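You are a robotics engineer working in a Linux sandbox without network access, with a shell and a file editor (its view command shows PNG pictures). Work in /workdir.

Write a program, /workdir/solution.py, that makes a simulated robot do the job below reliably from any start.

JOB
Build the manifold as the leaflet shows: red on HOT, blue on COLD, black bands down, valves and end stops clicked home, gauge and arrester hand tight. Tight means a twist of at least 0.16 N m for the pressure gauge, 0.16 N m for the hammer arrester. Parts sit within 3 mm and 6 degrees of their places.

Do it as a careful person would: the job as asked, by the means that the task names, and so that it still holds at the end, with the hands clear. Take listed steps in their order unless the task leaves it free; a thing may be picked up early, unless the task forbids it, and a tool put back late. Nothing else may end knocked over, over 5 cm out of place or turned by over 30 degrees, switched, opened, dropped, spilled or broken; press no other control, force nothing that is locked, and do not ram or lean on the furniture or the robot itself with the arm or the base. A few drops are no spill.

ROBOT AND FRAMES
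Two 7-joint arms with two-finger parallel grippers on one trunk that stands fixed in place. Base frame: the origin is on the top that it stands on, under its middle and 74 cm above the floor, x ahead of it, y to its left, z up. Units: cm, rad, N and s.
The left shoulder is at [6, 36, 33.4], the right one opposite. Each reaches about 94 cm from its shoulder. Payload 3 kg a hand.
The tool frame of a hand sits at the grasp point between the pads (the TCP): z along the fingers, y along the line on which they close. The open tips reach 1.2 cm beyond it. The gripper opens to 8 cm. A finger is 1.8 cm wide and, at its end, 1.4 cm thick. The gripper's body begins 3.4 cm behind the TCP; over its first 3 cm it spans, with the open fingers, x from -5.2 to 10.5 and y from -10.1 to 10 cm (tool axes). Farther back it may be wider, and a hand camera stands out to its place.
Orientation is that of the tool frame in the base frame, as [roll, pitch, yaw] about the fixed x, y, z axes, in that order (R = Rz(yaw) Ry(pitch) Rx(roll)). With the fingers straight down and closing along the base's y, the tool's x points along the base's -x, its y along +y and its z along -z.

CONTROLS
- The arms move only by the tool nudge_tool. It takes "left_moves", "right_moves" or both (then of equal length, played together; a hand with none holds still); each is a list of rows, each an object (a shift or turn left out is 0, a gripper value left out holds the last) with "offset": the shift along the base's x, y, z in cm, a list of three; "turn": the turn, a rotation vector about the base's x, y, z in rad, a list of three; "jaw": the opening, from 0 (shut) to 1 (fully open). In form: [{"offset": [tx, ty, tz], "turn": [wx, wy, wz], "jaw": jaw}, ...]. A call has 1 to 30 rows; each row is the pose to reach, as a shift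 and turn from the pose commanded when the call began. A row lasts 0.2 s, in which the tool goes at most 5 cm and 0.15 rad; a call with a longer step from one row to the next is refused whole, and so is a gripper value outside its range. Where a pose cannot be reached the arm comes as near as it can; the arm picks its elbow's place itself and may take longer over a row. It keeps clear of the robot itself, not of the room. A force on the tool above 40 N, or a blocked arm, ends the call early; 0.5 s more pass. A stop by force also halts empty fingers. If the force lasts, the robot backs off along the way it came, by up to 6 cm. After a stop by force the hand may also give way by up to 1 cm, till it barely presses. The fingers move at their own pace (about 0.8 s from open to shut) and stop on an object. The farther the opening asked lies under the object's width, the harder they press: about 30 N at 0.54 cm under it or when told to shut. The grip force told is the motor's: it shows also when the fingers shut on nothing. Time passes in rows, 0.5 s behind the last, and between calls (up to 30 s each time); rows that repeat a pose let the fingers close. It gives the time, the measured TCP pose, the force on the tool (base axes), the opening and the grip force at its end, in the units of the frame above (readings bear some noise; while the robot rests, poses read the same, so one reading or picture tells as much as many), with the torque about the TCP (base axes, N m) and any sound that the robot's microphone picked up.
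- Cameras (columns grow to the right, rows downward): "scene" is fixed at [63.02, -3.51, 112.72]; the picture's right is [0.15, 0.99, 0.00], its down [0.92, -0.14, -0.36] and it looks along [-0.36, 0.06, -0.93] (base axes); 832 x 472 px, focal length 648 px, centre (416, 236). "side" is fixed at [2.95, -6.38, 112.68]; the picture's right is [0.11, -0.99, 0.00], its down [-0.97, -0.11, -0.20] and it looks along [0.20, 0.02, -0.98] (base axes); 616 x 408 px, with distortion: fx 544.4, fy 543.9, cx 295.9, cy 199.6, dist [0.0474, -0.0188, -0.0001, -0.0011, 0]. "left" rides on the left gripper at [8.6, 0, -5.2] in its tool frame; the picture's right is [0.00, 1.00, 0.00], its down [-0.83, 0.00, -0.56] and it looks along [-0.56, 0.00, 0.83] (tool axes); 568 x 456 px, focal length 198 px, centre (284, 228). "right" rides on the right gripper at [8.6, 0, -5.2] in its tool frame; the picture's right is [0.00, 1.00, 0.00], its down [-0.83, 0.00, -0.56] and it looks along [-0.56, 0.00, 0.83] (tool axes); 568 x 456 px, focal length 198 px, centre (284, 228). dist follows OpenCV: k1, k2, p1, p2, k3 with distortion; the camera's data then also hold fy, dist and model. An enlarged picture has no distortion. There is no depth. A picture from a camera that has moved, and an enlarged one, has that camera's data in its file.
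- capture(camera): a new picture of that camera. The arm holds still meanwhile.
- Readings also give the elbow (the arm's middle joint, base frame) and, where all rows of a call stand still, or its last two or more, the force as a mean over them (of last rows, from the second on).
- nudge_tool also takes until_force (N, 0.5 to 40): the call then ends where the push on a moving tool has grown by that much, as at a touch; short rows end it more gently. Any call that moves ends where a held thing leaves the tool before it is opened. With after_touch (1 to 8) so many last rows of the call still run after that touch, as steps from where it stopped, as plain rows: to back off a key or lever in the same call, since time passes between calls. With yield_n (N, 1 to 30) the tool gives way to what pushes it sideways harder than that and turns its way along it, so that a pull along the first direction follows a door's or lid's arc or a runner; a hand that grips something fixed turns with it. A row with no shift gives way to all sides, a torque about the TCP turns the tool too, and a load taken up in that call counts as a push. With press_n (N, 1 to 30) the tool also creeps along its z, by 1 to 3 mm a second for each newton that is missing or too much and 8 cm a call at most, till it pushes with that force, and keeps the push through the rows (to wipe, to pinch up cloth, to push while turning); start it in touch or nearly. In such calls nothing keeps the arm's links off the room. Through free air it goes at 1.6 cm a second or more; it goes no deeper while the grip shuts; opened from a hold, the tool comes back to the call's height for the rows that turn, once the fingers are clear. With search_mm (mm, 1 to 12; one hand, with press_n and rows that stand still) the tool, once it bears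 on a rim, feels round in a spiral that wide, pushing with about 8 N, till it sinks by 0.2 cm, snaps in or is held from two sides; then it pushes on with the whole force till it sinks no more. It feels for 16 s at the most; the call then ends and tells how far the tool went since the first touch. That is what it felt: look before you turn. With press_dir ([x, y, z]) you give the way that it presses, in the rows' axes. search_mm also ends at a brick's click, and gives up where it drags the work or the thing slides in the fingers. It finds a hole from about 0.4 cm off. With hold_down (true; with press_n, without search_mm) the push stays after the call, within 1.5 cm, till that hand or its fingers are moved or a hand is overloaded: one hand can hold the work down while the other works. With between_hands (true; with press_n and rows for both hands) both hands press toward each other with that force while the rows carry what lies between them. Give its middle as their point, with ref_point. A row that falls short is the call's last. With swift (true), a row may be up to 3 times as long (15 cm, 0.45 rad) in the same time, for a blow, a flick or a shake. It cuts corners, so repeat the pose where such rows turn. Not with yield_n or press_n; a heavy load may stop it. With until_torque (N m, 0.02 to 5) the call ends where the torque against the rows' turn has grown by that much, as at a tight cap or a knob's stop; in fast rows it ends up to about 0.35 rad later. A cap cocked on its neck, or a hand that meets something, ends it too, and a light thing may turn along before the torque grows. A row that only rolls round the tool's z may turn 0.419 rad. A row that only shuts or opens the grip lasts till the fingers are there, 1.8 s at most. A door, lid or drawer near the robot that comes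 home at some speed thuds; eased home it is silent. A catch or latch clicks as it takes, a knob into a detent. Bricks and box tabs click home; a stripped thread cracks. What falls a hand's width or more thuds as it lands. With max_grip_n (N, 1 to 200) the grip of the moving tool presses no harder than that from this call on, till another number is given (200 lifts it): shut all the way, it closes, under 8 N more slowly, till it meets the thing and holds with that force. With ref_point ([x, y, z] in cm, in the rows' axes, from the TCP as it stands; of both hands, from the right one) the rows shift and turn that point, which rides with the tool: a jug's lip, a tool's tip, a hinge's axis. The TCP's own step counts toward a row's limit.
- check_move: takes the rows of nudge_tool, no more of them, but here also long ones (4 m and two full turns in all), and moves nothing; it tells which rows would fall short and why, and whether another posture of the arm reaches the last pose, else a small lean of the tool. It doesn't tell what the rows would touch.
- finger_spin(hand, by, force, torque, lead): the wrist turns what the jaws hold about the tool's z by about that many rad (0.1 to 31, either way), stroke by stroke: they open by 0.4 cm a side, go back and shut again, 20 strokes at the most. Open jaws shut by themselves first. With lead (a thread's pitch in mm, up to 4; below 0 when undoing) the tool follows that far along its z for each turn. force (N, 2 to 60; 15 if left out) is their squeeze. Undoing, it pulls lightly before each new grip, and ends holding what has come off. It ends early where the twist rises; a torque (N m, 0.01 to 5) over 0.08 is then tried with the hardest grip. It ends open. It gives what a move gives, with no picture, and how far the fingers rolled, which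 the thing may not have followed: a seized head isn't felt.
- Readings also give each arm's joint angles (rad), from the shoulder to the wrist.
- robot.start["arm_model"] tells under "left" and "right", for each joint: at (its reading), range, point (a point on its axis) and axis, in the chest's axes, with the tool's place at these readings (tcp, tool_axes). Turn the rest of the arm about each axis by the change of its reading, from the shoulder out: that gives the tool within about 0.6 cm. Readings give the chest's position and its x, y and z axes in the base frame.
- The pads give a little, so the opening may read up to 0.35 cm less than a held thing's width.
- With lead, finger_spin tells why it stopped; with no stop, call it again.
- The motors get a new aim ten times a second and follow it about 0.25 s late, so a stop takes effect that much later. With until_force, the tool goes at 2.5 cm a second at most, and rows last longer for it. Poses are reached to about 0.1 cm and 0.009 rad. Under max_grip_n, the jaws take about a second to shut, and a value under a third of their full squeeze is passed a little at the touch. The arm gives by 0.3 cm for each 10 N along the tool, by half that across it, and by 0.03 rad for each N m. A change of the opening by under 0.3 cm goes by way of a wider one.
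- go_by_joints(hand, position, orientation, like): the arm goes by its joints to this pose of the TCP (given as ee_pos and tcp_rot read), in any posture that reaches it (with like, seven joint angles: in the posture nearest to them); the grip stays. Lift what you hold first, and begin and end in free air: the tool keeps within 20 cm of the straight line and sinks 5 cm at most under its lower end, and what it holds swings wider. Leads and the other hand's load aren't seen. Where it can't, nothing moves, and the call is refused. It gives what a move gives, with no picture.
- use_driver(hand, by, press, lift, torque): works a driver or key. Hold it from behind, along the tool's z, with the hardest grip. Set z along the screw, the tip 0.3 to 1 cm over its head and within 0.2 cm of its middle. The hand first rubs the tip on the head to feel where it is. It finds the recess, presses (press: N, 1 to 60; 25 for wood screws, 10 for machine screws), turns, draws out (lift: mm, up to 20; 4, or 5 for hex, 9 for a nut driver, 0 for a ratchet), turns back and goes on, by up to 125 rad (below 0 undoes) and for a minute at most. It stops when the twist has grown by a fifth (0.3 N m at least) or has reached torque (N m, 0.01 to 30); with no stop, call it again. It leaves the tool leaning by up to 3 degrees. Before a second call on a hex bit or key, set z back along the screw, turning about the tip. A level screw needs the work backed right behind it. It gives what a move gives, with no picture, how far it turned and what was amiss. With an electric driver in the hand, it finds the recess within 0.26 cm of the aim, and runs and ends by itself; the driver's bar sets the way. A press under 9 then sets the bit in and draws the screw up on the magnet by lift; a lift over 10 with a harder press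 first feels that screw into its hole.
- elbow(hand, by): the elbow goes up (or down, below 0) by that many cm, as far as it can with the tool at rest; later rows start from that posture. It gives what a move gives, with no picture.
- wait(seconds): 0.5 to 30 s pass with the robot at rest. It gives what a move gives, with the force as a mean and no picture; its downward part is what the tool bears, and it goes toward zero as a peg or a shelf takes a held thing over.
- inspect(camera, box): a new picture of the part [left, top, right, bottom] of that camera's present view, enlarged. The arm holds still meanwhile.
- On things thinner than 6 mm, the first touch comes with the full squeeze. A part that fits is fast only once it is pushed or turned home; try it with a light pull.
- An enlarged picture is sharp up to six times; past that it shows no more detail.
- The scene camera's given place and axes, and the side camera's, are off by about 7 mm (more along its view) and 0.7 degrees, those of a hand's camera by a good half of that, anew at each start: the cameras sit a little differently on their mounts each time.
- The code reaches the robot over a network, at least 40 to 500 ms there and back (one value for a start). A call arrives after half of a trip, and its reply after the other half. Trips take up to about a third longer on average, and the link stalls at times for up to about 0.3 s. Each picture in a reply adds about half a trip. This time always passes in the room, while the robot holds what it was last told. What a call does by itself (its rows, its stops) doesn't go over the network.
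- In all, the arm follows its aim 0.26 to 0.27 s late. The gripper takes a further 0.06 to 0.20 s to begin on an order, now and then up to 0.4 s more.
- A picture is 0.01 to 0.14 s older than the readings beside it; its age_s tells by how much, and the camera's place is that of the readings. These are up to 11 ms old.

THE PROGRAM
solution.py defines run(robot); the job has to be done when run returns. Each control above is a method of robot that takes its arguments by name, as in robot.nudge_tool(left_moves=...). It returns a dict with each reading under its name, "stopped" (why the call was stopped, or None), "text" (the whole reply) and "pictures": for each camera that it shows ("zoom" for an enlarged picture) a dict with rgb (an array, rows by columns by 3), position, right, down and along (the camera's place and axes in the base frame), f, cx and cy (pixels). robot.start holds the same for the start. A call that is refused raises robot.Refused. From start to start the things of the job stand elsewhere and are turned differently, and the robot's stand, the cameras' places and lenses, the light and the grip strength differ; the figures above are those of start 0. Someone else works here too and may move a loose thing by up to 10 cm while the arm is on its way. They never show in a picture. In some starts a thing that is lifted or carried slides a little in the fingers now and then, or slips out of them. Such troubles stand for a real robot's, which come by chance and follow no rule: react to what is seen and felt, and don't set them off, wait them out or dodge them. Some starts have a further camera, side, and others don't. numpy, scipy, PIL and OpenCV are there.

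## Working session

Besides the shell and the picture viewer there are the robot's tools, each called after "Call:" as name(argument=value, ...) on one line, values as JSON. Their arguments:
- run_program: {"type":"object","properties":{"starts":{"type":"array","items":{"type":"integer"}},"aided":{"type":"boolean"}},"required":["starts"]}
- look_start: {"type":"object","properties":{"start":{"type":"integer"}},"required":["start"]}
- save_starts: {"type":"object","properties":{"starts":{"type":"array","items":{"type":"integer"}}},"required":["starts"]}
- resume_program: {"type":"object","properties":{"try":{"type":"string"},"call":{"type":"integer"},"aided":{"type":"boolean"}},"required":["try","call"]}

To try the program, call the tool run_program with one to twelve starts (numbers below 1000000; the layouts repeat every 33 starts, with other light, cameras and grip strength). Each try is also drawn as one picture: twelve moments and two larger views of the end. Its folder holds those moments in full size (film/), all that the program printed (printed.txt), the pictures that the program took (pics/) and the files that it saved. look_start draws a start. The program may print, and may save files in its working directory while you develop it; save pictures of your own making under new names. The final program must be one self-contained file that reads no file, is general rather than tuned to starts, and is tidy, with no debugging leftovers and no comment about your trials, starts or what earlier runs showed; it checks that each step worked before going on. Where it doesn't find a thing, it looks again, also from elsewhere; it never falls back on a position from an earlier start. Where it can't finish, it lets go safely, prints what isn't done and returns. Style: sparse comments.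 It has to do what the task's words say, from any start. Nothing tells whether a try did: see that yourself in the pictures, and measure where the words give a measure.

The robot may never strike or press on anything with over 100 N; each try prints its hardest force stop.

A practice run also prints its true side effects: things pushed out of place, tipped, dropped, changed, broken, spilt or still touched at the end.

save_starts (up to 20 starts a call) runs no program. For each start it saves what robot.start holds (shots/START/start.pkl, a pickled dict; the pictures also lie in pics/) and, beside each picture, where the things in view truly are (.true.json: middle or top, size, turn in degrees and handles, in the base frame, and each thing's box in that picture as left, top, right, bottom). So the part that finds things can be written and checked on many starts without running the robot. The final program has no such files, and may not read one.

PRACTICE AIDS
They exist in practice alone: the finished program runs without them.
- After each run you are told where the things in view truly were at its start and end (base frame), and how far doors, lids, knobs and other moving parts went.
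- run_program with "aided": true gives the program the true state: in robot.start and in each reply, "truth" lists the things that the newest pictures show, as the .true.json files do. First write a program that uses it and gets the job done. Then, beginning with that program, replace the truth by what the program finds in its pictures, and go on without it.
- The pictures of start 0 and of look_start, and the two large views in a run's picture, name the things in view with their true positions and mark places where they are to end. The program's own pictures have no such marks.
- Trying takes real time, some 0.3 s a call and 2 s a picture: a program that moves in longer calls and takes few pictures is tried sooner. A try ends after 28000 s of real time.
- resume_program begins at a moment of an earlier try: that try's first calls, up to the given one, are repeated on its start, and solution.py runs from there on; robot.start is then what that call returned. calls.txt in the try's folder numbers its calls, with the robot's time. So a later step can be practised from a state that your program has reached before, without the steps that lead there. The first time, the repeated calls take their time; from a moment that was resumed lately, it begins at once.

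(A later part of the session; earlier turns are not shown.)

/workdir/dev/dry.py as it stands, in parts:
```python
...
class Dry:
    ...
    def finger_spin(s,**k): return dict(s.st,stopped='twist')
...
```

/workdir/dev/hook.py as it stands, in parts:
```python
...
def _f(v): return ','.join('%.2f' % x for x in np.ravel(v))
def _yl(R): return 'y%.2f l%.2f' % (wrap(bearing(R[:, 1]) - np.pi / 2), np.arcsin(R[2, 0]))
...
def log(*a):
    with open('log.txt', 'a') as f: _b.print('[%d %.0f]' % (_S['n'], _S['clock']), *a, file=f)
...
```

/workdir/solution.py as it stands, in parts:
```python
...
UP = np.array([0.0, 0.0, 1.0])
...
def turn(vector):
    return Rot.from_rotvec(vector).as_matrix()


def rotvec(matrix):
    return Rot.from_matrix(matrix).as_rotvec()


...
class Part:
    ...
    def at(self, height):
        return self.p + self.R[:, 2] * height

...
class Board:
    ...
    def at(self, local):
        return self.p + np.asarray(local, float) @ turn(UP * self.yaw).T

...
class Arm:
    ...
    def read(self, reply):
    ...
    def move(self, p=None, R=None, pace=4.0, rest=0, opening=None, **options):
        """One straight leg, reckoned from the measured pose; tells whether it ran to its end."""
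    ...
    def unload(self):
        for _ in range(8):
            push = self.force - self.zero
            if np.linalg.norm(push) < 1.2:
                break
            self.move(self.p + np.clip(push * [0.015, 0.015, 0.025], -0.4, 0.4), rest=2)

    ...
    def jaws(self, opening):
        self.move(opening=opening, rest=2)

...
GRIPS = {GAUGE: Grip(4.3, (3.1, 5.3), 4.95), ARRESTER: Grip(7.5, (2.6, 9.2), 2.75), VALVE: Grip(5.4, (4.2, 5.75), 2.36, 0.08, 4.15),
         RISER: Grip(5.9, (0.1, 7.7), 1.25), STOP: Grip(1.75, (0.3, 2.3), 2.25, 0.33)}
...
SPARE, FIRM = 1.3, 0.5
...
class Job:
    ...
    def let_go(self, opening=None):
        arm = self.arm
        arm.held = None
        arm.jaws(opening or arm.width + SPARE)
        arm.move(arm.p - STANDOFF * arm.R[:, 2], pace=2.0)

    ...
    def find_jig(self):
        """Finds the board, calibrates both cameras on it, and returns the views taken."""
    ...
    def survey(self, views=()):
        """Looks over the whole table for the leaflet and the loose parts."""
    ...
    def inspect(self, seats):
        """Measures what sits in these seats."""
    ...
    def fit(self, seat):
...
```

Call:
resume_program(try="033_start18", call=269)

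```text
start 18: the program ran to its end; ended at 567 s after 1 calls; force stops 0; side effects: none; picture: runs/035_start18/film.png
truly, at the start (base frame, cm): red riser pipe middle [45.0, -34.5, 4.8], turned -90.0 degrees; blue riser pipe middle [45.0, -27.5, 4.8], turned -90.0 degrees; blue riser pipe middle [45.0, -20.5, 4.8], turned -90.0 degrees; red riser pipe middle [37.5, -34.5, 4.8], turned -90.0 degrees; blue riser pipe middle [37.5, -27.5, 4.8], turned -90.0 degrees; red riser pipe middle [37.5, -20.5, 4.8], turned -90.0 degrees; red stop valve middle [23.5, 39.0, 3.9], turned -90.0 degrees; blue stop valve middle [23.5, 32.0, 3.9], turned -90.0 degrees; blue stop valve middle [23.5, 25.0, 3.9], turned -90.0 degrees; red stop valve middle [31.0, 39.0, 3.9], turned -90.0 degrees; blue stop valve middle [31.0, 32.0, 3.9], turned -90.0 degrees; red stop valve middle [31.0, 25.0, 3.9], turned -90.0 degrees; push-fit end stop middle [14.3, -21.6, 1.2], turned -87.0 degrees; push-fit end stop middle [22.5, -33.5, 2.2], turned 73.0 degrees; push-fit end stop middle [26.1, -41.2, 2.2], turned -40.0 degrees; push-fit end stop middle [49.6, -6.0, 2.2], turned -90.0 degrees
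truly, at the end (base frame, cm): red riser pipe middle [45.0, -34.5, 4.8], turned -90.0 degrees; blue riser pipe middle [45.0, -27.5, 4.8], turned -90.0 degrees; blue riser pipe middle [45.0, -20.5, 4.8], turned -90.0 degrees; red riser pipe middle [37.5, -34.5, 4.8], turned -90.0 degrees; blue riser pipe middle [37.5, -27.5, 4.8], turned -90.0 degrees; red riser pipe middle [37.5, -20.5, 4.8], turned -90.0 degrees; red stop valve middle [23.5, 39.0, 3.9], turned -90.0 degrees; blue stop valve middle [23.5, 32.0, 3.9], turned -90.0 degrees; blue stop valve middle [23.5, 25.0, 3.9], turned -90.0 degrees; red stop valve middle [31.0, 39.0, 3.9], turned -90.0 degrees; blue stop valve middle [31.0, 32.0, 3.9], turned -90.0 degrees; red stop valve middle [31.0, 25.0, 3.9], turned -90.0 degrees; push-fit end stop middle [14.3, -21.6, 1.2], turned -87.0 degrees; push-fit end stop middle [22.5, -33.5, 2.2], turned 73.0 degrees; push-fit end stop middle [26.1, -41.2, 2.2], turned -40.0 degrees; push-fit end stop middle [46.5, 41.9, 2.2], turned -54.0 degrees
[37.18 12.9  15.17] 0.0
566.6 [37.17 12.9  15.17] 0.18 {'stopped': 'the jaws are shut, and hold nothing', 'fingers rolled': 0.0, 'strokes': 0}
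```

```bash
cd /workdir && cat > /tmp/t.py <<'E'

def screw_home(self, seat):
    arm, hold = self.arm, self.arm.held
    seat.part, opening = arm.load, arm.width + SPARE
    arm.unload()
    if np.abs(hold.R[0, 2]) < 0.04 and abs(hold.at(GRIPS[hold.shape].height)[0]) < 0.15:
        arm.held, middle = None, arm.R
        for _ in range(12):
            o = self.robot.finger_spin(hand=arm.name, by=2 * np.pi, lead=1.4, torque=0.08)
            arm.read(o)
            log('  spin', o.get('fingers rolled'), o.get('strokes'), _f(arm.p), _yl(arm.R), arm.width)
            if "no room" in arm.stopped:
                arm.move(R=middle)
            elif "nothing" in arm.stopped:
                break
            elif arm.stopped:
                arm.jaws(0)
                tw, R0 = [], arm.R
                while len(tw) < 30 and np.mean(([0, 0] + tw)[-2:]) < 0.25:
                    step = 0.006 if tw and tw[-1] > 0.2 else 0.025
                    arm.move(R=turn(-UP * step) @ arm.R, rest=2)
                    tw.append(abs(arm.moment[2]))
                    log('    tw %.3f %.2f' % (rotvec(arm.R @ R0.T)[2], tw[-1]), _f(arm.force))
                arm.jaws(arm.width + SPARE)
                if len(tw) < 30:
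                    seat.part, seat.fast = seat.goal, True
                    break
    self.let_go(opening)
Job.screw_home = screw_home
def build(self):
    self.survey(self.find_jig())
    for seat in self.steps[0]:
        self.fit(seat)
    self.inspect(self.steps[0])
Job.build = build
E
cat src/[a-y]_*.py dev/hook.py /tmp/t.py > solution.py
```

```text
(no output)
```

Call:
run_program(starts=[4,2], aided=true)

```text
start 4: the program ran to its end; ended at 638 s after 217 calls; force stops 0; side effects: none; picture: runs/036_start4/film.png
truly, at the start (base frame, cm): red riser pipe middle [50.0, -34.5, 4.8], turned -90.0 degrees; blue riser pipe middle [50.0, -27.5, 4.8], turned -90.0 degrees; blue riser pipe middle [50.0, -20.5, 4.8], turned -90.0 degrees; red riser pipe middle [42.5, -34.5, 4.8], turned -90.0 degrees; blue riser pipe middle [42.5, -27.5, 4.8], turned -90.0 degrees; red riser pipe middle [42.5, -20.5, 4.8], turned -90.0 degrees; red stop valve middle [28.5, 39.0, 3.9], turned -90.0 degrees; blue stop valve middle [28.8, 44.6, 3.9], turned -162.0 degrees; blue stop valve middle [25.5, 25.7, 3.9], turned 63.0 degrees; red stop valve middle [36.0, 39.0, 3.9], turned -90.0 degrees; blue stop valve middle [39.1, 34.0, 3.9], turned -95.0 degrees; red stop valve middle [36.0, 25.0, 3.9], turned -90.0 degrees; push-fit end stop middle [23.9, -17.6, 2.2], turned -71.0 degrees; push-fit end stop middle [18.5, -23.2, 1.2], turned -91.0 degrees; push-fit end stop middle [27.5, -37.4, 2.2], turned -21.0 degrees; push-fit end stop middle [43.7, -17.0, 2.2], turned 176.0 degrees
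truly, at the end (base frame, cm): red riser pipe middle [50.0, -34.5, 4.8], turned -90.0 degrees; blue riser pipe middle [50.0, -27.5, 4.8], turned -90.0 degrees; blue riser pipe middle [50.0, -20.5, 4.8], turned -90.0 degrees; red riser pipe middle [42.5, -34.5, 4.8], turned -90.0 degrees; blue riser pipe middle [42.5, -27.5, 4.8], turned -90.0 degrees; red riser pipe middle [42.5, -20.5, 4.8], turned -90.0 degrees; red stop valve middle [28.5, 39.0, 3.9], turned -90.0 degrees; blue stop valve middle [28.8, 44.6, 3.9], turned -162.0 degrees; blue stop valve middle [25.5, 25.7, 3.9], turned 63.0 degrees; red stop valve middle [36.0, 39.0, 3.9], turned -90.0 degrees; blue stop valve middle [39.1, 34.0, 3.9], turned -95.0 degrees; red stop valve middle [36.0, 25.0, 3.9], turned -90.0 degrees; push-fit end stop middle [23.9, -17.6, 2.2], turned -71.0 degrees; push-fit end stop middle [18.5, -23.2, 1.2], turned -91.0 degrees; push-fit end stop middle [27.5, -37.4, 2.2], turned -21.0 degrees; push-fit end stop middle [43.7, -17.0, 2.2], turned 176.0 degrees
Not done: valve 1 on HOT, valve 2 on HOT, valve 3 on HOT, valve 1 on COLD, valve 2 on COLD, valve 3 on COLD, riser 1 on HOT, riser 2 on HOT, riser 3 on HOT, riser 1 on COLD, riser 2 on COLD, riser 3 o

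start 2: the program ran to its end; ended at 922 s after 464 calls; force stops 0; side effects: none; picture: runs/036_start2/film.png
truly, at the start (base frame, cm): red riser pipe middle [50.0, -34.5, 4.8], turned -90.0 degrees; blue riser pipe middle [50.0, -27.5, 4.8], turned -90.0 degrees; blue riser pipe middle [50.0, -20.5, 4.8], turned -90.0 degrees; red riser pipe middle [42.5, -34.5, 4.8], turned -90.0 degrees; blue riser pipe middle [42.5, -27.5, 4.8], turned -90.0 degrees; red riser pipe middle [42.5, -20.5, 4.8], turned -90.0 degrees; red stop valve middle [27.1, 40.2, 3.9], turned -124.0 degrees; blue stop valve middle [28.5, 32.0, 3.9], turned -90.0 degrees; blue stop valve middle [28.5, 25.0, 3.9], turned -90.0 degrees; red stop valve middle [35.7, 40.7, 3.9], turned -156.0 degrees; blue stop valve middle [36.0, 32.0, 3.9], turned -90.0 degrees; red stop valve middle [36.0, 25.0, 3.9], turned -90.0 degrees; push-fit end stop middle [27.5, -20.5, 2.2], turned -90.0 degrees; push-fit end stop middle [31.6, -27.9, 2.2], turned -84.0 degrees; push-fit end stop middle [24.2, -33.6, 2.2], turned 24.0 degrees; push-fit end stop middle [36.9, -16.9, 2.2], turned 152.0 degrees
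truly, at the end (base frame, cm): red riser pipe middle [50.0, -34.5, 4.8], turned -90.0 degrees; blue riser pipe middle [50.0, -27.5, 4.8], turned -90.0 degrees; blue riser pipe middle [50.0, -20.5, 4.8], turned -90.0 degrees; red riser pipe middle [42.5, -34.5, 4.8], turned -90.0 degrees; blue riser pipe middle [42.5, -27.5, 4.8], turned -90.0 degrees; red riser pipe middle [42.5, -20.5, 4.8], turned -90.0 degrees; red stop valve middle [27.2, 40.2, 3.9], turned -124.0 degrees; blue stop valve middle [28.5, 32.0, 3.9], turned -90.0 degrees; blue stop valve middle [28.5, 25.0, 3.9], turned -90.0 degrees; red stop valve middle [35.7, 40.7, 3.9], turned -156.0 degrees; blue stop valve middle [36.0, 32.0, 3.9], turned -90.0 degrees; red stop valve middle [36.0, 25.0, 3.9], turned -90.0 degrees; push-fit end stop middle [27.5, -20.5, 2.2], turned -90.0 degrees; push-fit end stop middle [31.6, -27.9, 2.2], turned -84.0 degrees; push-fit end stop middle [24.2, -33.6, 2.2], turned 24.0 degrees; push-fit end stop middle [36.9, -16.9, 2.2], turned 152.0 degrees
arrester on HOT: the arrester slipped out of the fingers
Not done: valve 1 on HOT, valve 2 on HOT, valve 3 on HOT, valve 1 on COLD, valve 2 on COLD, valve 3 on COLD, riser 1 on HOT, riser 2 on HOT, riser 3 on HOT, riser 1 on COLD, riser 2 on COLD, riser 3 o
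```

```bash
cd /workdir; grep "spin\|tw \|stopped\|track\|inspect" runs/036_start4/log.txt | cut -c1-150 | head -70;  grep "spin\|tw \|stopped\|track\|inspect" runs/036_start2/log.txt | cut -c1-110 | awk '!/ tw / || NR%5==0' | head -90
```

```text
[134 258]   spin 6.283 4 32.66,12.79,11.91 y-1.62 l0.00 7.34
[135 291]   spin 6.283 4 32.68,12.84,11.75 y-1.63 l-0.00 7.34
[136 334]   spin 6.283 5 32.66,12.81,11.57 y-1.62 l-0.00 7.35
[137 379]   stopped: the twist at the wrist rose to the torque asked for
[137 379]   spin 5.428 6 32.66,12.82,11.41 y-1.88 l-0.02 7.35
[139 382]     tw -0.021 0.13 0.08,-0.15,0.06
[140 384]     tw -0.047 0.10 -0.08,-0.02,-0.32
[141 385]     tw -0.070 0.07 -0.36,0.24,0.24
[142 386]     tw -0.092 0.13 0.07,-0.12,0.17
[143 388]     tw -0.117 0.15 0.08,0.07,0.15
[144 389]     tw -0.143 0.17 -0.47,-0.23,-0.06
[145 391]     tw -0.168 0.17 -0.09,-0.16,0.18
[146 392]     tw -0.189 0.21 -0.57,0.12,0.30
[147 394]     tw -0.201 0.16 -0.17,-0.15,-0.09
[148 395]     tw -0.220 0.23 -0.05,-0.20,0.27
[149 396]     tw -0.232 0.23 -0.26,-0.01,-0.07
[150 398]     tw -0.232 0.23 0.01,-0.18,-0.03
[151 399]     tw -0.234 0.24 -0.25,-0.27,-0.20
[152 401]     tw -0.246 0.25 0.03,-0.28,-0.28
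[153 402]     tw -0.255 0.30 -0.15,-0.07,0.16
[172 431]   track -0.04,-0.01,0.00 -0.0023
[190 487]   spin 6.283 4 42.33,12.83,14.94 y-1.53 l0.01 4.21
[191 517]   spin 6.283 4 42.30,12.81,14.77 y-1.54 l0.02 4.21
[192 557]   spin 6.283 5 42.31,12.79,14.61 y-1.51 l0.02 4.21
[193 604]   stopped: the twist at the wrist rose to the torque asked for
[193 604]   spin 5.48 7 42.31,12.84,14.44 y-0.97 l0.01 4.21
[195 607]     tw -0.012 0.18 -0.10,0.22,0.04
[196 608]     tw -0.038 0.20 0.48,0.06,0.38
[197 610]     tw -0.066 0.22 0.24,-0.23,0.07
[198 611]     tw -0.068 0.27 0.13,-0.27,-0.02
[199 612]     tw -0.079 0.29 0.40,0.14,0.57
[215 632] inspect v33 gauge on COLD True d -0.00,-0.01,0.00 r -0.23,-0.09,0.00 m0.96
[215 632] inspect v33 arrester on HOT True d 0.07,0.02,0.02 r -0.05,-1.40,0.00 m0.83
[141 246]   spin 6.283 4 32.18,13.10,11.55 y-1.61 l0.01 7.31
[142 289]   spin 6.283 6 32.18,13.10,11.39 y-1.59 l0.01 7.32
[143 333]   spin 6.283 5 32.18,13.09,11.23 y-1.58 l0.01 7.31
[144 366]   stopped: the twist at the wrist rose to the torque asked for
[144 366]   spin 4.73 4 32.23,13.13,11.06 y-2.98 l0.02 7.31
[150 375]     tw -0.117 0.21 0.21,0.04,-0.35
[155 381]     tw -0.205 0.25 -0.28,-0.48,-0.14
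[174 412]   stopped: stopped in row 7 (left hand): the held thing left the tool; the commanded pose is now the
[263 532]   track -0.23,0.52,0.00 0.0203
[263 532] inspect v46 arrester on HOT False None
[367 672]   track 0.00,0.09,0.00 0.0221
[367 672] inspect v65 arrester on HOT False d 0.08,-0.13,0.55 r -1.98,-1.42,0.00 m0.81
[416 735]   track -0.13,0.27,-0.00 0.0361
[416 735] inspect v70 arrester on HOT False d 0.07,-0.04,0.58 r -0.40,-0.92,0.00 m0.83
[440 804]   spin 6.283 5 41.28,13.76,15.03 y-1.30 l0.02 4.28
[441 835]   spin 6.283 4 41.29,13.80,14.92 y-1.30 l0.02 4.39
[442 866]   spin 6.283 4 41.28,13.81,14.82 y-1.31 l0.02 4.39
[443 895]   stopped: the twist at the wrist rose to the torque asked for
[443 895]   spin 4.73 4 41.29,13.81,14.74 y-2.20 l0.02 4.31
[446 900]     tw -0.016 0.27 0.22,-0.39,0.25
[462 917]   track -0.06,0.09,0.00 0.0429
[462 917] inspect v75 gauge on COLD True d 0.01,0.00,0.01 r -0.13,-0.29,-0.00 m0.98
[462 917] inspect v75 arrester on HOT True d -0.00,0.00,-0.00 r -0.11,0.18,0.00 m0.93
```

```bash
cd /workdir
grep -v " tw \|spin" runs/036_start2/log.txt | cut -c1-210 | sed -n '12,100p'
```

```text
[132 204]   caught True 32.72,12.85,7.50 F -3.10,5.55,5.11 1.64,-2.01,-10.41
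[132 204]   insert gauge on COLD True -0.28,0.16,0.39
[144 366]   stopped: the twist at the wrist rose to the torque asked for
[161 392] GRASP left arr(50.52,35.52,0.90 m0.82) y-0.79 l0.00 cost 0.0 open 4.0
[170 407]   held arr(-0.06,-0.00,7.48 ax 0.00,0.00,-1.00 m0.80) w 2.76
[174 412]   stopped: stopped in row 7 (left hand): the held thing left the tool; the commanded pose is now the measured one
[174 412] PRINT arrester on HOT: the arrester slipped out of the fingers
[189 430] search 43.99,17.38,2.00 14 views 29 3 [0, 0, 6, 6, 6] rval(36.50,24.97,0.90 m0.84) missing ['arrester on HOT']
[246 500] search 37.50,-1.48,0.00 60 views 32 12 [0, 0, 6, 6, 6] missing ['arrester on HOT']
[253 523]   joints left 0.23,-0.24,0.85,2.39,-0.23,1.15,-0.93 30.28,0.81,27.97 y-2.10 l0.45 roll -0.22
[263 532]   track -0.23,0.52,0.00 0.0203
[263 532] inspect v46 arrester on HOT False None
[318 595] search 37.50,-1.48,0.00 60 views 47 12 [0, 1, 6, 6, 6] arr(64.71,47.30,1.53 ax 0.81,-0.58,-0.02 m0.71) missing []
[322 614] GRASP left arr(64.71,47.30,1.53 ax 0.81,-0.58,-0.02 m0.71) y-0.42 l0.55 cost 16.6 open 4.0
[331 628]   held arr(5.61,0.00,3.74 ax -0.85,-0.00,-0.52 m0.82) w 2.71
[336 635]   joints left -0.55,-0.00,0.82,2.69,1.55,0.97,-2.60 41.89,13.49,16.97 y-1.56 l-1.02 roll -0.71
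[338 635]   hold v62 True d 0.18,-0.01,0.09 0.03,-0.00,-0.04 m0.84 y-1.56 l-1.02
[341 640]   touch 41.80,13.29,7.86 F 0.93,-2.66,2.10
[352 656]   caught True 41.75,13.35,7.85 F -0.66,-2.99,4.71 0.20,0.31,-10.95
[352 656]   insert arrester on HOT True -0.07,-0.05,0.75
[358 666]   joints left -0.15,0.40,1.08,1.88,-0.54,1.53,-0.29 45.68,1.43,27.88 y-1.40 l0.45 roll 0.14
[362 669]   joints left -0.35,-0.30,0.99,2.51,0.35,0.83,-1.36 41.76,9.30,23.90 y-1.75 l-0.00 roll -0.32
[366 672]   joints left -0.31,-0.70,0.82,2.67,0.56,1.06,-0.97 37.80,17.48,27.90 y-1.05 l0.01 roll 0.26
[367 672]   track 0.00,0.09,0.00 0.0221
[367 672] inspect v65 arrester on HOT False d 0.08,-0.13,0.55 r -1.98,-1.42,0.00 m0.81
[368 672] GRASP left arr(41.97,13.12,7.65 ax -0.02,0.03,1.00 m0.81) y-1.31 l0.00 cost 0.0 open 4.0
[370 676]   joints left -0.41,-0.39,0.99,2.58,0.44,0.83,-1.08 41.81,13.42,23.16 y-1.31 l0.00 roll 0.04
[376 684]   held arr(-0.37,0.00,7.51 ax 0.04,-0.00,-1.00 m0.81) w 2.75
[387 700]   caught False 41.79,13.26,7.63 F -3.95,-0.84,2.41 -1.72,-1.14,-10.58
[394 710]   caught True 41.64,13.42,7.60 F -4.50,4.50,1.19 -1.92,-1.46,-11.90
[407 728]   joints left -0.07,-0.63,1.15,2.51,0.15,0.98,-1.55 29.83,1.42,28.04 y-2.44 l0.44 roll -0.52
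[415 735]   joints left -0.01,0.62,0.91,1.54,-0.54,1.68,-0.07 53.66,1.40,28.00 y-1.05 l0.45 roll 0.39
[416 735]   track -0.13,0.27,-0.00 0.0361
[416 735] inspect v70 arrester on HOT False d 0.07,-0.04,0.58 r -0.40,-0.92,0.00 m0.83
[417 735] GRASP left arr(41.58,13.62,7.68 m0.83) y-1.31 l0.00 cost 0.0 open 4.0
[419 739]   joints left -0.33,-0.36,0.91,2.60,0.40,0.82,-1.04 41.35,13.62,23.07 y-1.31 l0.00 roll 0.04
[426 748]   held arr(-0.05,0.00,7.58 ax 0.01,-0.00,-1.00 m0.75) w 2.78
[437 763]   caught True 41.41,13.74,7.69 F -0.65,1.38,1.74 -1.26,-2.79,-8.72
[443 895]   stopped: the twist at the wrist rose to the torque asked for
[462 917]   track -0.06,0.09,0.00 0.0429
[462 917] inspect v75 gauge on COLD True d 0.01,0.00,0.01 r -0.13,-0.29,-0.00 m0.98
[462 917] inspect v75 arrester on HOT True d -0.00,0.00,-0.00 r -0.11,0.18,0.00 m0.93
[464 922] PRINT Not done: valve 1 on HOT, valve 2 on HOT, valve 3 on HOT, valve 1 on COLD, valve 2 on COLD, valve 3 on COLD, riser 1 on HOT, riser 2 on HOT, riser 3 on HOT, riser 1 on COLD, riser 2 on COLD, ris
[464 922] end
```

```bash
cd /workdir && grep -n "^def \|^class \|    def " src/c_parts.py | tr '\n' ';' | cut -c1-1500; echo; sed -n '/^class Search/,$p' src/c_parts.py
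```

```text
4:class Shape:;7:    def __init__(self, name, *stack, sunk=0.0):;11:    def cast(self, origins, rays):;27:    def looks(self):;45:    def rims(self):;51:    def outline(self, eye):;66:def spread(mask, count):;92:class Part:;100:    def at(self, height):;104:    def middle(self):;108:    def top(self):;112:    def upright(self):;116:    def standing(self):;119:    def carried(self, p, R):;123:    def within(self, p, R):;126:    def tool_for(self, hold):;131:    def shifted(self, by):;134:    def reversed(self):;137:    def gaps(self, ground):;142:    def hulls(self, grow=0.0):;164:class Search:;167:    def __init__(self, views, known, ground):;175:    def explain(self, part):;180:    def seeds(self, low, high):;202:    def best_views(self, point):;206:    def score(self, shape, middles, axes, chosen, only=None):;224:    def try_shape(self, shape, seed, chosen):;249:    def merit(self, part):;260:    def parts(self, seeds, shapes):;286:def all_hulls(parts, grow=0.0):;290:def settle(guess, views, others, ground):;302:def dress(part, views):;317:def true_handle(part, views, others, ground):;327:def edge_offsets(part, view, reach, hidden, ground):;351:def refine(part, views, others, ground, give, axes=np.eye(3), reach=0.4):;374:def likeness(poses, views, others):;395:def hiding(part, view, others):;399:def behind_part(hull, part, view):;

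class Search:
    """Finds parts by trying poses of their shapes against the colours in several views."""

    def __init__(self, views, known, ground):
        self.views, self.ground, self.maps = views, ground, []
        self.random = np.random.default_rng(0)
        for view in views:
            worth = np.concatenate([np.int8(view.materials(rows) @ WORTH[:WOOD].T * 80) for rows in np.array_split(view.rgb, 12)])
            worth[view.cover(known)] = 0
            self.maps.append(worth)

    def explain(self, part):
        for view, worth in zip(self.views, self.maps):
            mask = view.cover(part.hulls(0.1))
            worth[mask] = np.minimum(worth[mask], 0)

    def seeds(self, low, high):
        """Places that look like metal or paint, or like the gauge, from all sides."""
        found = []
        images = [np.dstack([m[..., [BRASS, COPPER, PAINT]].max(-1), m[..., [WHITE, BLACK]].max(-1)]).clip(0).view(np.uint8)
                  for m in self.maps]
        for z in (1.5, 2.8, 4.2, 5.8):
            grid = plane(low, high, 0.4, z).astype(np.float32)
            total, count = 0, 0.2
            for view, image in zip(self.views, images):
                uv = view.project(grid)
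                seen = (view.shows(uv) * view.trust(grid))[..., None]
                total, count = total + seen * sample(image, uv) / 80, count + seen
            for score, blur in zip(np.moveaxis(total / count, -1, 0), (1.0, 2.5)):
                score = ndi.gaussian_filter(score, blur) - 0.8 * ndi.gaussian_filter(score, 9.0)
                peaks = (score == ndi.maximum_filter(score, 5)) & (score > 0.3)
                found += zip(score[peaks] / blur, grid[peaks])
        kept = []
        for _, point in sorted(found, key=lambda entry: -entry[0]):
            if all(np.linalg.norm((point - other)[:2]) > 1.5 for other in kept):
                kept.append(point)
        return kept

    def best_views(self, point):
        trust = np.array([v.trust(point) * v.sees(point) for v in self.views])
        return [(k, trust[k], np.linalg.norm(self.views[k].eye - point)) for k in np.argsort(-trust)[:5] if trust[k] > 0.15 * trust.max()]

    def score(self, shape, middles, axes, chosen, only=None):
        """For each pose, how well the pixels agree with the shape (-1 to 1), and the area that it shows."""
        points, colours, areas = shape.looks
        total, area, weights = 0, 0, 1e-6
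        for k, trust, distance in chosen:
            view, worth = self.views[k], self.maps[k]
            towards = unit(view.eye - middles)
            tilt = np.rint(np.arccos((towards * axes).sum(1).clip(-1, 1)) / TILTS[1]).astype(int)
            uv = view.project(points[tilt] @ np.float32(frame(axes, towards)).transpose(0, 2, 1) + np.float32(middles)[:, None])
            u, v = view.cells(uv)
            says = worth[v, u, colours[tilt]] * view.shows(uv) / 80
            counts = (points[tilt, :, 2] > shape.sunk - shape.length / 2) | (says > 0) | (axes[:, 2:] < 0.9)
            counts &= True if only is None else colours[tilt] == only
            inside = (says * counts)[:, :INSIDE].sum(1) / (counts[:, :INSIDE].sum(1) + 1e-6)
            total += trust * (inside - 0.6 * np.maximum(says[:, INSIDE:], 0).mean(1))
            area, weights = area + trust * areas[tilt] * distance ** 2 / ((view.eye - middles) ** 2).sum(1), weights + trust
        return total / weights, area / weights

    def try_shape(self, shape, seed, chosen):
        """The best standing, upside-down or lying pose of the shape near the seed."""
        rng, best = self.random, []
        for rise in {GAUGE: (1, 0.48, 0, -1), ARRESTER: (1, 0), RISER: (1, 0)}.get(shape, (1, 0, -1)):
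            flat = np.sqrt(1 - rise ** 2)
            count = 300 if flat else 60
            axes = heading(rng.uniform(0, 7, count)) * flat + UP * rise
            middles = seed + rng.normal(0, 0.4 * shape.radius + 0.2, (count, 3))
            middles += axes * rng.uniform(-0.4, 0.4, (count, 1)) * shape.length
            rest = np.max((shape.length / 2 - shape.stack[:, :2]) * rise + shape.stack[:, 2:3] * flat)
            middles[:, 2] = rest + rng.choice([0, 0.9, 0.9, 0.9, 2.8], count)
            for step, needed in ((0.4, -0.3), (0.3, 0.0), (0.2, 0.1), (0.12, 0.15), (0.07, 0.2), (0, 1)):
                match, area = self.score(shape, middles, axes, chosen)
                top = np.argsort(-match * area)[:5]
                if match.max() < needed:
                    break
                picks = np.r_[top, np.repeat(top, [16, 8, 5, 3, 3])]
                jitter = rng.normal(0, step, (2, len(picks), 3)) * (np.arange(len(picks)) >= 5)[:, None]
                middles = middles[picks] + jitter[0]
                axes = unit(axes[picks] + jitter[1] * flat * 2 / shape.length)
                middles[:, 2] = middles[:, 2].clip(rest - 0.3, rest + 3.2)
            p, R = middles[top[0]] - axes[top[0]] * shape.length / 2, frame(axes[top[0]], [0.8, 0.6, 0.013])
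            best.append(((match[top[0]] + 0.04 * (rise == 1)) * area[top[0]], Part(shape, p, R)))
        return max(best, key=lambda entry: entry[0])[1]

    def merit(self, part):
        chosen = self.best_views(part.middle)
        if not chosen:
            return 0.0
        pose = part.shape, part.middle[None], part.R[None, :, 2], chosen
        (part.match,), (area,) = self.score(*pose)
        telling = ({VALVE: WHITE, GAUGE: WHITE} if part.upright else {VALVE: PAINT, GAUGE: BRASS, RISER: BLACK}).get(part.shape)
        if part.match < 0.28 or self.score(*pose, only=telling)[0][0] < 0.1:
            return 0.0
        return (part.match - 0.1) * area

    def parts(self, seeds, shapes):
        pool = []
        for seed in seeds:
            chosen = self.best_views(seed)
            if len(chosen) < min(2, len(self.views)):
                continue
            around = seed + box([-0.6] * 3, [0.6] * 3)
            seen = np.mean([self.views[k].colours(around).mean(0) for k, _, _ in chosen], 0)
            clues = {GAUGE: seen[BLACK] + seen[WHITE] - 0.4, ARRESTER: seen[COPPER], VALVE: seen[BRASS], RISER: seen[RED] + seen[BLUE],
                     STOP: seen[BRASS]}
            pool += [self.try_shape(shape, seed, chosen) for shape in SHAPES if shape in shapes and clues[shape] > 0.13]
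        found = []
        while pool:
            merits = [self.merit(part) for part in pool]
            best = pool[int(np.argmax(merits))]
            pool = [part for part, merit in zip(pool, merits) if merit > 0 and part is not best]
            if max(merits) <= 0:
                break
            best = settle(best, [self.views[k] for k, _, _ in self.best_views(best.middle)], all_hulls(found), self.ground)
            if best.match > 0.45:
                self.explain(best)
                found.append(best)
                pool = [part for part in pool if np.linalg.norm(part.middle - best.middle) > 1.6]
        return found


def all_hulls(parts, grow=0.0):
    return [hull for part in parts for hull in part.hulls(grow)]


def settle(guess, views, others, ground):
    """Fits a resting part to the views, with its colour, its right end up and its handle."""
    poses = [guess, guess.reversed()] if guess.shape is RISER or not guess.upright else [guess]
    if guess.shape is STOP and not guess.upright:
        heights = guess.middle[2] - STOP.length / 2, ground.height(ground.bare, guess.middle)
        poses += [Part(STOP, np.r_[guess.middle[:2], z], np.eye(3)) for z in heights]
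    fits = [refine(pose, views, others, ground, (1, 1, 1, *[0.015 if pose.standing else 0.2] * 3)) for pose in poses]
    agreement, contrast = likeness(fits, views, others)
    sunk = [max(-fit.gaps(ground)[1] - fit.shape.sunk - 0.25, 0) for fit in fits]
    return dress(fits[np.argmax([fit.match + 0.05 * fit.upright for fit in fits] + agreement + 0.5 * contrast - sunk)], views)


def dress(part, views):
    """Settles a part's colour, and where a valve's handle points."""
    if part.shape is VALVE:
        rolls = part.R @ turn(np.outer(np.arange(0, 2 * np.pi, 0.01), UP))
        points = part.p + HANDLE_POINTS @ rolls.transpose(0, 2, 1)
    elif part.shape is RISER:
        rolls, points = [part.R], part.at(np.linspace(3, 7.5, 20)[None, :, None])
    else:
        return part
    seen = sum(view.trust(part.middle) * view.colours(points)[..., RED:BLUE + 1] for view in views)
    seen = ndi.gaussian_filter1d(seen.mean(1), 8, axis=0, mode="wrap")
    roll, colour = np.unravel_index(seen.argmax(), seen.shape)
    return replace(part, R=rolls[roll], colour=RED + int(colour))


def true_handle(part, views, others, ground):
    """A valve turned a little, to where the edges of its handle show."""
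    if part.shape is not VALVE:
        return part
    guess = Part(HANDLE, np.array([2.2, -1.5, 3.1]), frame([0, 1, 0], UP)).carried(part.p, part.R)
    handle = refine(guess, views, others, ground, (0.15, 0.3, 0.03, 0.01, 0.01, 0.15), part.R, 0.3).within(part.p, part.R)
    angle = 0.7 * bearing(handle.middle) + 0.3 * (bearing(handle.R[:, 2]) - np.pi / 2)
    return replace(part, R=part.R @ turn(UP * angle)) if handle.match > 0.55 else part


def edge_offsets(part, view, reach, hidden, ground):
    """For points on the part's outline: the direction across it, and how far off the picture shows that edge."""
    points, across, before, behind = part.shape.outline((view.eye - part.p) @ part.R)
    points, across = part.p + points @ part.R.T, across @ part.R.T
    sight = points[:, None] + unit(view.eye - points)[:, None] * np.arange(0, 4, 0.4)[:, None]
    under = ground.height(ground.bare, sight)
    bare = ((under < 2) | (sight[..., 2] > under + 0.2)).all(1)
    pixel = np.linalg.norm(view.eye - part.middle) / view.f
    step, span = 0.5 * pixel, int(max(4, 0.2 / pixel))
    offsets = step * np.arange(-int(reach / step) - span - 2, int(reach / step) + span + 3)
    uv = view.project(points[:, None] + across[:, None] * offsets[:, None])
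    clear = bare & view.shows(uv).all(1) & (sample(hidden, uv).max(1) == 0)
    pixels = sample(view.rgb, uv)
    says = np.cumsum(np.einsum("nsk,nk->ns", view.materials(pixels), WORTH[behind] - WORTH[before]), 1)
    change = (says[:, 2 * span:] - 2 * says[:, span:-span] + says[:, :-2 * span]) / span
    slope = np.linalg.norm(np.diff(ndi.gaussian_filter1d(np.sqrt(pixels + 12), 1.5, axis=1), axis=1), axis=-1)[:, span:1 - span]
    middles = offsets[span:-span] + step / 2
    peak = (slope * ramp(change, 0.2, 1.5) * (1.5 - np.abs(middles) / (reach + pixel))).argmax(1)
    rows, near = np.arange(len(peak)), np.abs(np.arange(len(middles)) - peak[:, None]) <= 3
    weight = np.maximum(slope - 0.5 * slope[rows, peak, None], 1e-9) * near
    found = weight @ middles / weight.sum(1)
    return points[clear], across[clear], found[clear], (ramp(change[rows, peak], 0.3, 1.0) / (0.02 + 0.4 * pixel))[clear]


def refine(part, views, others, ground, give, axes=np.eye(3), reach=0.4):
    """Fits the pose to the edges in the views; give is how far it may shift along and turn about the axes.
    Returns the fitted part, whose match is the share of its outline that was found."""
    guess, fit = part, replace(part)
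    views = [view for view in views if view.sees(part.middle)]
    hidden = [hiding(part, view, others) for view in views]
    prior = np.kron(np.eye(2), axes.T) / np.array(give)[:, None]
    fit.match = 0.0
    for wide in np.geomspace(reach, 0.1, 5) if views else ():
        points, across, found, sure = map(np.concatenate, zip(*(edge_offsets(fit, v, wide, h, ground) for v, h in zip(views, hidden))))
        if (sure > 0).sum() < 12:
            return replace(guess, match=0.0)
        rows = np.c_[across, np.cross(points - fit.middle, across)]
        drift, step = np.r_[fit.middle - guess.middle, rotvec(fit.R @ guess.R.T)], np.zeros(6)
        for scale in (0.7 * wide, 0.4 * wide, 0.25 * wide, 0.25 * wide):
            weight = 0.1 * sure ** 2 / (1 + ((rows @ step - found) / scale) ** 2)
            step = np.linalg.solve(rows.T * weight @ rows + prior.T @ prior, rows.T @ (weight * found) - prior.T @ prior @ drift)
        middle, fit.R = fit.middle + step[:3], turn(step[3:]) @ fit.R
        fit.p = middle - fit.R[:, 2] * fit.shape.length / 2
        fit.match = np.mean((sure > 0) & (np.abs(rows @ step - found) < 0.1))
    return fit


def likeness(poses, views, others):
    """For rival poses of one thing: how well the colours in the views agree with each, and how plainly its white
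    collet or black band stands out from the rest."""
    first, seen, colours, weights = poses[0], [], [], []
    reach = np.hypot(first.shape.length / 2, first.shape.radius) + max(np.linalg.norm(pose.middle - first.middle) for pose in poses)
    grid = plane((-reach, -reach), (reach, reach), first.shape.radius / 14, 0).reshape(-1, 3)
    for view in views:
        points = first.middle + grid @ frame(view.eye - first.middle, [0.8, 0.6, 0.013]).T
        uv = view.project(points)
        clear = view.shows(uv) & (sample(hiding(first, view, others), uv) == 0)
        seen.append(view.materials(sample(view.rgb, uv)[clear]))
        colours.append([pose.shape.cast((view.eye - pose.p) @ pose.R, (points[clear] - view.eye) @ pose.R)[1] for pose in poses])
        weights.append(np.full(clear.sum(), min(view.f / np.linalg.norm(view.eye - first.middle), 20) ** 2))
    shares = (np.hstack(colours)[..., None] == np.arange(WOOD)) * np.concatenate(weights)[:, None]
    sums, areas = shares.transpose(0, 2, 1) @ np.concatenate(seen), shares.sum(1)
    whole = areas.sum(1).max() + 1e-9
    mark = BLACK if first.shape is RISER else WHITE
    marked = sums[..., mark] / (areas + 0.01 * whole)
    return (sums * WORTH[:WOOD]).sum((1, 2)) / whole, marked[:, mark] - np.delete(marked, mark, 1).max(1)


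def hiding(part, view, others):
    return view.cover([hull for hull in others if not behind_part(hull, part, view)]).view(np.uint8)


def behind_part(hull, part, view):
    return np.linalg.norm(hull - view.eye, axis=1).min() > np.linalg.norm(part.middle - view.eye) + part.shape.length / 3
```

```bash
cd /workdir && sed -n '/^def refine/,/^class Search/p' src/c_parts.py; cat dev/t_ref.py
```

```text
def refine(part, views, others, ground, give, axes=np.eye(3), reach=0.4):
    """Fits the pose to the edges in the views; give is how far it may shift along and turn about the axes.
    Returns the fitted part, whose match is the share of its outline that was found."""
    guess, fit = part, replace(part)
    views = [view for view in views if view.sees(part.middle)]
    hidden = [hiding(part, view, others) for view in views]
    prior = np.kron(np.eye(2), axes.T) / np.array(give)[:, None]
    fit.match = 0.0
    for wide in np.geomspace(reach, 0.1, 5) if views else ():
        points, across, found, sure = map(np.concatenate, zip(*(edge_offsets(fit, v, wide, h, ground) for v, h in zip(views, hidden))))
        if (sure > 0).sum() < 12:
            return replace(guess, match=0.0)
        rows = np.c_[across, np.cross(points - fit.middle, across)]
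        drift, step = np.r_[fit.middle - guess.middle, rotvec(fit.R @ guess.R.T)], np.zeros(6)
        for scale in (0.7 * wide, 0.4 * wide, 0.25 * wide, 0.25 * wide):
            weight = 0.1 * sure ** 2 / (1 + ((rows @ step - found) / scale) ** 2)
            step = np.linalg.solve(rows.T * weight @ rows + prior.T @ prior, rows.T @ (weight * found) - prior.T @ prior @ drift)
        middle, fit.R = fit.middle + step[:3], turn(step[3:]) @ fit.R
        fit.p = middle - fit.R[:, 2] * fit.shape.length / 2
        fit.match = np.mean((sure > 0) & (np.abs(rows @ step - found) < 0.1))
    return fit


def likeness(poses, views, others):
    """For rival poses of one thing: how well the colours in the views agree with each, and how plainly its white
    collet or black band stands out from the rest."""
    first, seen, colours, weights = poses[0], [], [], []
    reach = np.hypot(first.shape.length / 2, first.shape.radius) + max(np.linalg.norm(pose.middle - first.middle) for pose in poses)
    grid = plane((-reach, -reach), (reach, reach), first.shape.radius / 14, 0).reshape(-1, 3)
    for view in views:
        points = first.middle + grid @ frame(view.eye - first.middle, [0.8, 0.6, 0.013]).T
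        uv = view.project(points)
        clear = view.shows(uv) & (sample(hiding(first, view, others), uv) == 0)
        seen.append(view.materials(sample(view.rgb, uv)[clear]))
        colours.append([pose.shape.cast((view.eye - pose.p) @ pose.R, (points[clear] - view.eye) @ pose.R)[1] for pose in poses])
        weights.append(np.full(clear.sum(), min(view.f / np.linalg.norm(view.eye - first.middle), 20) ** 2))
    shares = (np.hstack(colours)[..., None] == np.arange(WOOD)) * np.concatenate(weights)[:, None]
    sums, areas = shares.transpose(0, 2, 1) @ np.concatenate(seen), shares.sum(1)
    whole = areas.sum(1).max() + 1e-9
    mark = BLACK if first.shape is RISER else WHITE
    marked = sums[..., mark] / (areas + 0.01 * whole)
    return (sums * WORTH[:WOOD]).sum((1, 2)) / whole, marked[:, mark] - np.delete(marked, mark, 1).max(1)


def hiding(part, view, others):
    return view.cover([hull for hull in others if not behind_part(hull, part, view)]).view(np.uint8)


def behind_part(hull, part, view):
    return np.linalg.norm(hull - view.eye, axis=1).min() > np.linalg.norm(part.middle - view.eye) + part.shape.length / 3


exec(open('dev/lib.py').read())
res={}
for s in [int(a) for a in sys.argv[1:]] or ST:
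    d,cams,vs,b=load(s); t=time.time()
    S=Search(vs,b.hulls(),Bench([b.at(h) for h in(MAT,*WOODWORK)])); sd=S.seeds((2,-47),(64,b.p[1]+49)); sd=[p for p in sd if not(p[0]-b.p[0]>19.4 and -16<p[1]-b.p[1]<27) and np.hypot(p[0]-6,abs(p[1])-36)>8.5 and np.hypot(p[0],p[1])>7]
    fs=S.parts(sd,SHAPES); t1=time.time()
    print(s,len(sd),'%.1f'%(t1-t),[sum(p.shape is sh for p in fs) for sh in SHAPES],end=' ')
    for f in fs:
        if f.match<.55 or not f.upright: print('|',f.shape.name[:3],f.p.round(1),'' if f.upright else f.R[:,2].round(2),'%.2f'%(f.match),end='')
    print()
    for tr in d['truth']:
        c=np.array(tr['centre'],float)
        if 'valve' in tr['name']: c-=0.5*heading(np.radians(tr['yaw']-90))
        f=min(fs,key=lambda p:np.linalg.norm(p.middle-c)); dy=np.degrees(wrap(bearing(f.R[:,0])-np.radians(tr['yaw']-90))) if f.shape is VALVE else 0
        if np.linalg.norm(f.middle-c)>1 or {RED:'red',BLUE:'blue',None:''}[f.colour] not in tr['name']: print('  MISS',tr['name'],c); continue
        res.setdefault(f.shape.name,[]).append(np.r_[f.middle-c,dy,f.match])
    pickle.dump([(f.shape.name,f.p,f.R,f.colour,f.match) for f in fs],open(f'dev/parts{s}.pkl','wb'))
for k,v in res.items(): v=np.array(v); print(k,v.mean(0),v.std(0),abs(v[:,:4]).max(0),v[:,4].min())
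```

```bash
cd /workdir && cat dev/dry.py | cut -c1-220; cat dev/lib.py | cut -c1-200; cat src/a_head.py | sed -n '1,66p'
```

```text
exec(open('/workdir/dev/rv.py').read())
class Dry:
    Refused=ValueError
    def __init__(s):
        s.start=dict(FakeRobot.start); s.st=dict(s.start); s.n=0; s.grip=0
    def nudge_tool(s,**k):
        h='left' if 'left_moves' in k else 'right'; r=k[h+'_moves'][-1]; st=s.st=dict(s.st); s.n+=1
        st[h+'_ee_pos']=np.add(st[h+'_ee_pos'],r['offset']); st[h+'_contact_force']=[0,0,0]; st[h+'_joint angles']=[0]*7
        st[h+'_tcp_rot']=(Rot.from_rotvec(r['turn'])*Rot.from_euler('xyz',st[h+'_tcp_rot'])).as_euler('xyz')
        if 'jaw' in r: st[h+'_width']=r['jaw']*8 or s.grip
        return st
    def check_move(s,**k): return {}
    def finger_spin(s,**k): return dict(s.st,stopped='twist')
Arm.look=lambda *a:None
def _f(v): return ','.join('%.1f'%x for x in np.ravel(v))
class DJ(Job):
    def find_jig(s): return []
    def survey(s,views=()): pass
    def confirm(s,p,v): return p
    def check_hold(s): return True
    def track(s,*a): pass
    def inspect(s,seats): pass
    def is_tight(s): return True
    def take_hold(s,g):
        s.robot.grip=GRIPS[g.part.shape].width; p=g.part
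        if g.cost>6 or s.loud: print('   %s(%s%s) %s %.1f'%(p.shape.name[:3],_f(p.middle),'' if p.upright else ' ax '+_f(p.R[:,2]),g.arm.name[0],g.cost),yl(g.R),_f(p.within(g.p,g.R).at(GRIPS[p.shape].height)),'mg %.2f'%g
        s.loud=s.shown=g.cost>6 or s.loud; s.loud=False
        Job.take_hold(s,g)
    def set_down(s,seat):
        Job.set_down(s,seat); p=s.loose[-1]; print(' -> put',_f(p.middle),'' if p.upright else _f(p.R[:,2]),yl(s.arm.R)); s.loud=True
    def catch(s,seat): return True
    def insert(s,seat):
        r=Job.insert(s,seat)
        if r and s.shown: print(' -> in',seat.name,yl(s.arm.R))
        return r
def setup(name):
    if name.isdigit():
        c=pickle.load(open(f'/workdir/dev/cal{name}.pkl','rb')); b=Board(c['board'][0]*[1,1,0],0); ps=[grounded(p) for p in parts_of(int(name))]
        fixed=[b.at(MAT)]+[b.at(w) for w in WOODWORK+TRAY]+all_hulls(b.fittings())+find_leaflet(load(int(name))[2],b)
    else:
        d=pickle.load(open(glob.glob(f'/workdir/runs/{name}/views.pkl')[0],'rb')); b=Board(*d['board']); fixed=d['fixed']; ps=[mkpart(t) for t in d.get('first',d['loose'])]
    j=DJ(Dry()); j.board,j.steps,j.fixed,j.loose,j.loud=b,leaflet_steps(b),fixed,[p for p in ps if p.middle[1]>-44],False
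    j.ground=Bench([b.at(h) for h in(MAT,*WOODWORK)])
    return j
if sys.argv[0].endswith('dry.py'):
  for name in sys.argv[1:]:
    j=setup(name); t=time.time()
    try: j.build(); r='ok'
    except (Stuck,Setback) as e: r='STUCK %s; left %s'%(e,[_f(p.middle) for p in j.loose][:3])
    print(name,r,'%d calls %.0f s'%(j.robot.n,time.time()-t),flush=True)
import glob,pickle,time,sys,os
for _f in sorted(glob.glob('/workdir/src/[a-y]_*.py')): exec(compile(open(_f).read(),_f,'exec'))
np.set_printoptions(precision=3,suppress=True,linewidth=170)
def load(s,cal=True):
    d=pickle.load(open(glob.glob(f'/workdir/runs/02[01]_start{s}/survey.pkl')[0],'rb'))
    cams={h:Camera() for h in('left','right')}; c=None
    if cal:
        c=pickle.load(open(f'/workdir/dev/cal{s}.pkl','rb'))
        for h in cams: cams[h].error,cams[h].wood=c[h]
    vs=[]
    for q in d['views']:
        v=View(cams[q['hand']],q['p'],q['R'],8,q); v.tag=q['tag']; v.hand=q['hand']; vs.append(v)
    return d,cams,vs,(Board(c['board'][0]*[1,1,0],c['board'][1]) if cal else None)
ST=[0,1,3,4,6,8,11,12,14,18,19,21,22,23]
def draw(v,hulls,im=None,c=(0,255,0)):
    im=v.rgb.copy() if im is None else im
    cs,_=cv2.findContours(v.cover(hulls).astype(np.uint8),cv2.RETR_LIST,cv2.CHAIN_APPROX_NONE); cv2.drawContours(im,cs,-1,c,1)
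    return im
def sheet(ims,cols=3,scale=1):
    ims=[cv2.resize(i,(int(568*scale),int(456*scale)),interpolation=cv2.INTER_AREA) for i in ims]; ims+=[ims[0]*0]*(-len(ims)%cols)
    cv2.imwrite('/workdir/v/a.png',np.vstack([np.hstack(ims[i:i+cols]) for i in range(0,len(ims),cols)])[:,:,::-1])
class FakeRobot:
    start=pickle.load(open('/workdir/shots/0/start.pkl','rb'))
def parts_of(s): return [Part([x for x in SHAPES if x.name==n][0],p,R,c,m) for n,p,R,c,m in pickle.load(open(f'/workdir/dev/parts{s}.pkl','rb'))]
def yl(R): return round(float(wrap(bearing(R[:,1])-np.pi/2)),2),round(float(np.arcsin(R[2,0])),2)
"""Builds the push-fit sink manifold with two arms, guided by the hand cameras. Units: cm, rad, N."""
from dataclasses import dataclass, replace
from functools import cache, cached_property
from heapq import merge
from itertools import islice, product

import cv2
import numpy as np
from scipy import ndimage as ndi
from scipy.optimize import least_squares
from scipy.spatial.transform import Rotation as Rot

UP = np.array([0.0, 0.0, 1.0])


def unit(v):
    v = np.asarray(v, float)
    return v / (np.linalg.norm(v, axis=-1, keepdims=True) + 1e-12)


def turn(vector):
    return Rot.from_rotvec(vector).as_matrix()


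def rotvec(matrix):
    return Rot.from_matrix(matrix).as_rotvec()


def wrap(angle):
    return (angle + np.pi) % (2 * np.pi) - np.pi


def heading(angle):
    return np.stack([np.cos(angle), np.sin(angle), np.zeros_like(angle, float)], -1)


def bearing(v):
    return np.arctan2(v[..., 1], v[..., 0])


def frame(z, x):
    """Axes with the given z, and x as near the given one as it can be."""
    z = unit(z)
    y = unit(np.cross(z, x))
    return np.stack([np.cross(y, z), y, z], -1)


def swing(a, b):
    """The shortest turn from one direction to another."""
    return turn(unit(np.cross(a, b)) * np.arctan2(np.linalg.norm(np.cross(a, b)), a @ b))


def every(*values):
    """All combinations, as one array for each argument."""
    return [axis.ravel() for axis in np.meshgrid(*values, indexing="ij")]


def box(low, high, grow=0.0):
    return np.array(list(product(*zip(np.subtract(low, grow), np.add(high, grow)))))


def tool(yaw, lean=0.0):
    """Fingers down, the camera looking towards yaw; a positive lean lifts the camera."""
    return turn(np.multiply.outer(yaw, UP)) @ np.diag([-1.0, 1.0, -1.0]) @ turn(np.multiply.outer(lean, [0, 1, 0]))
```

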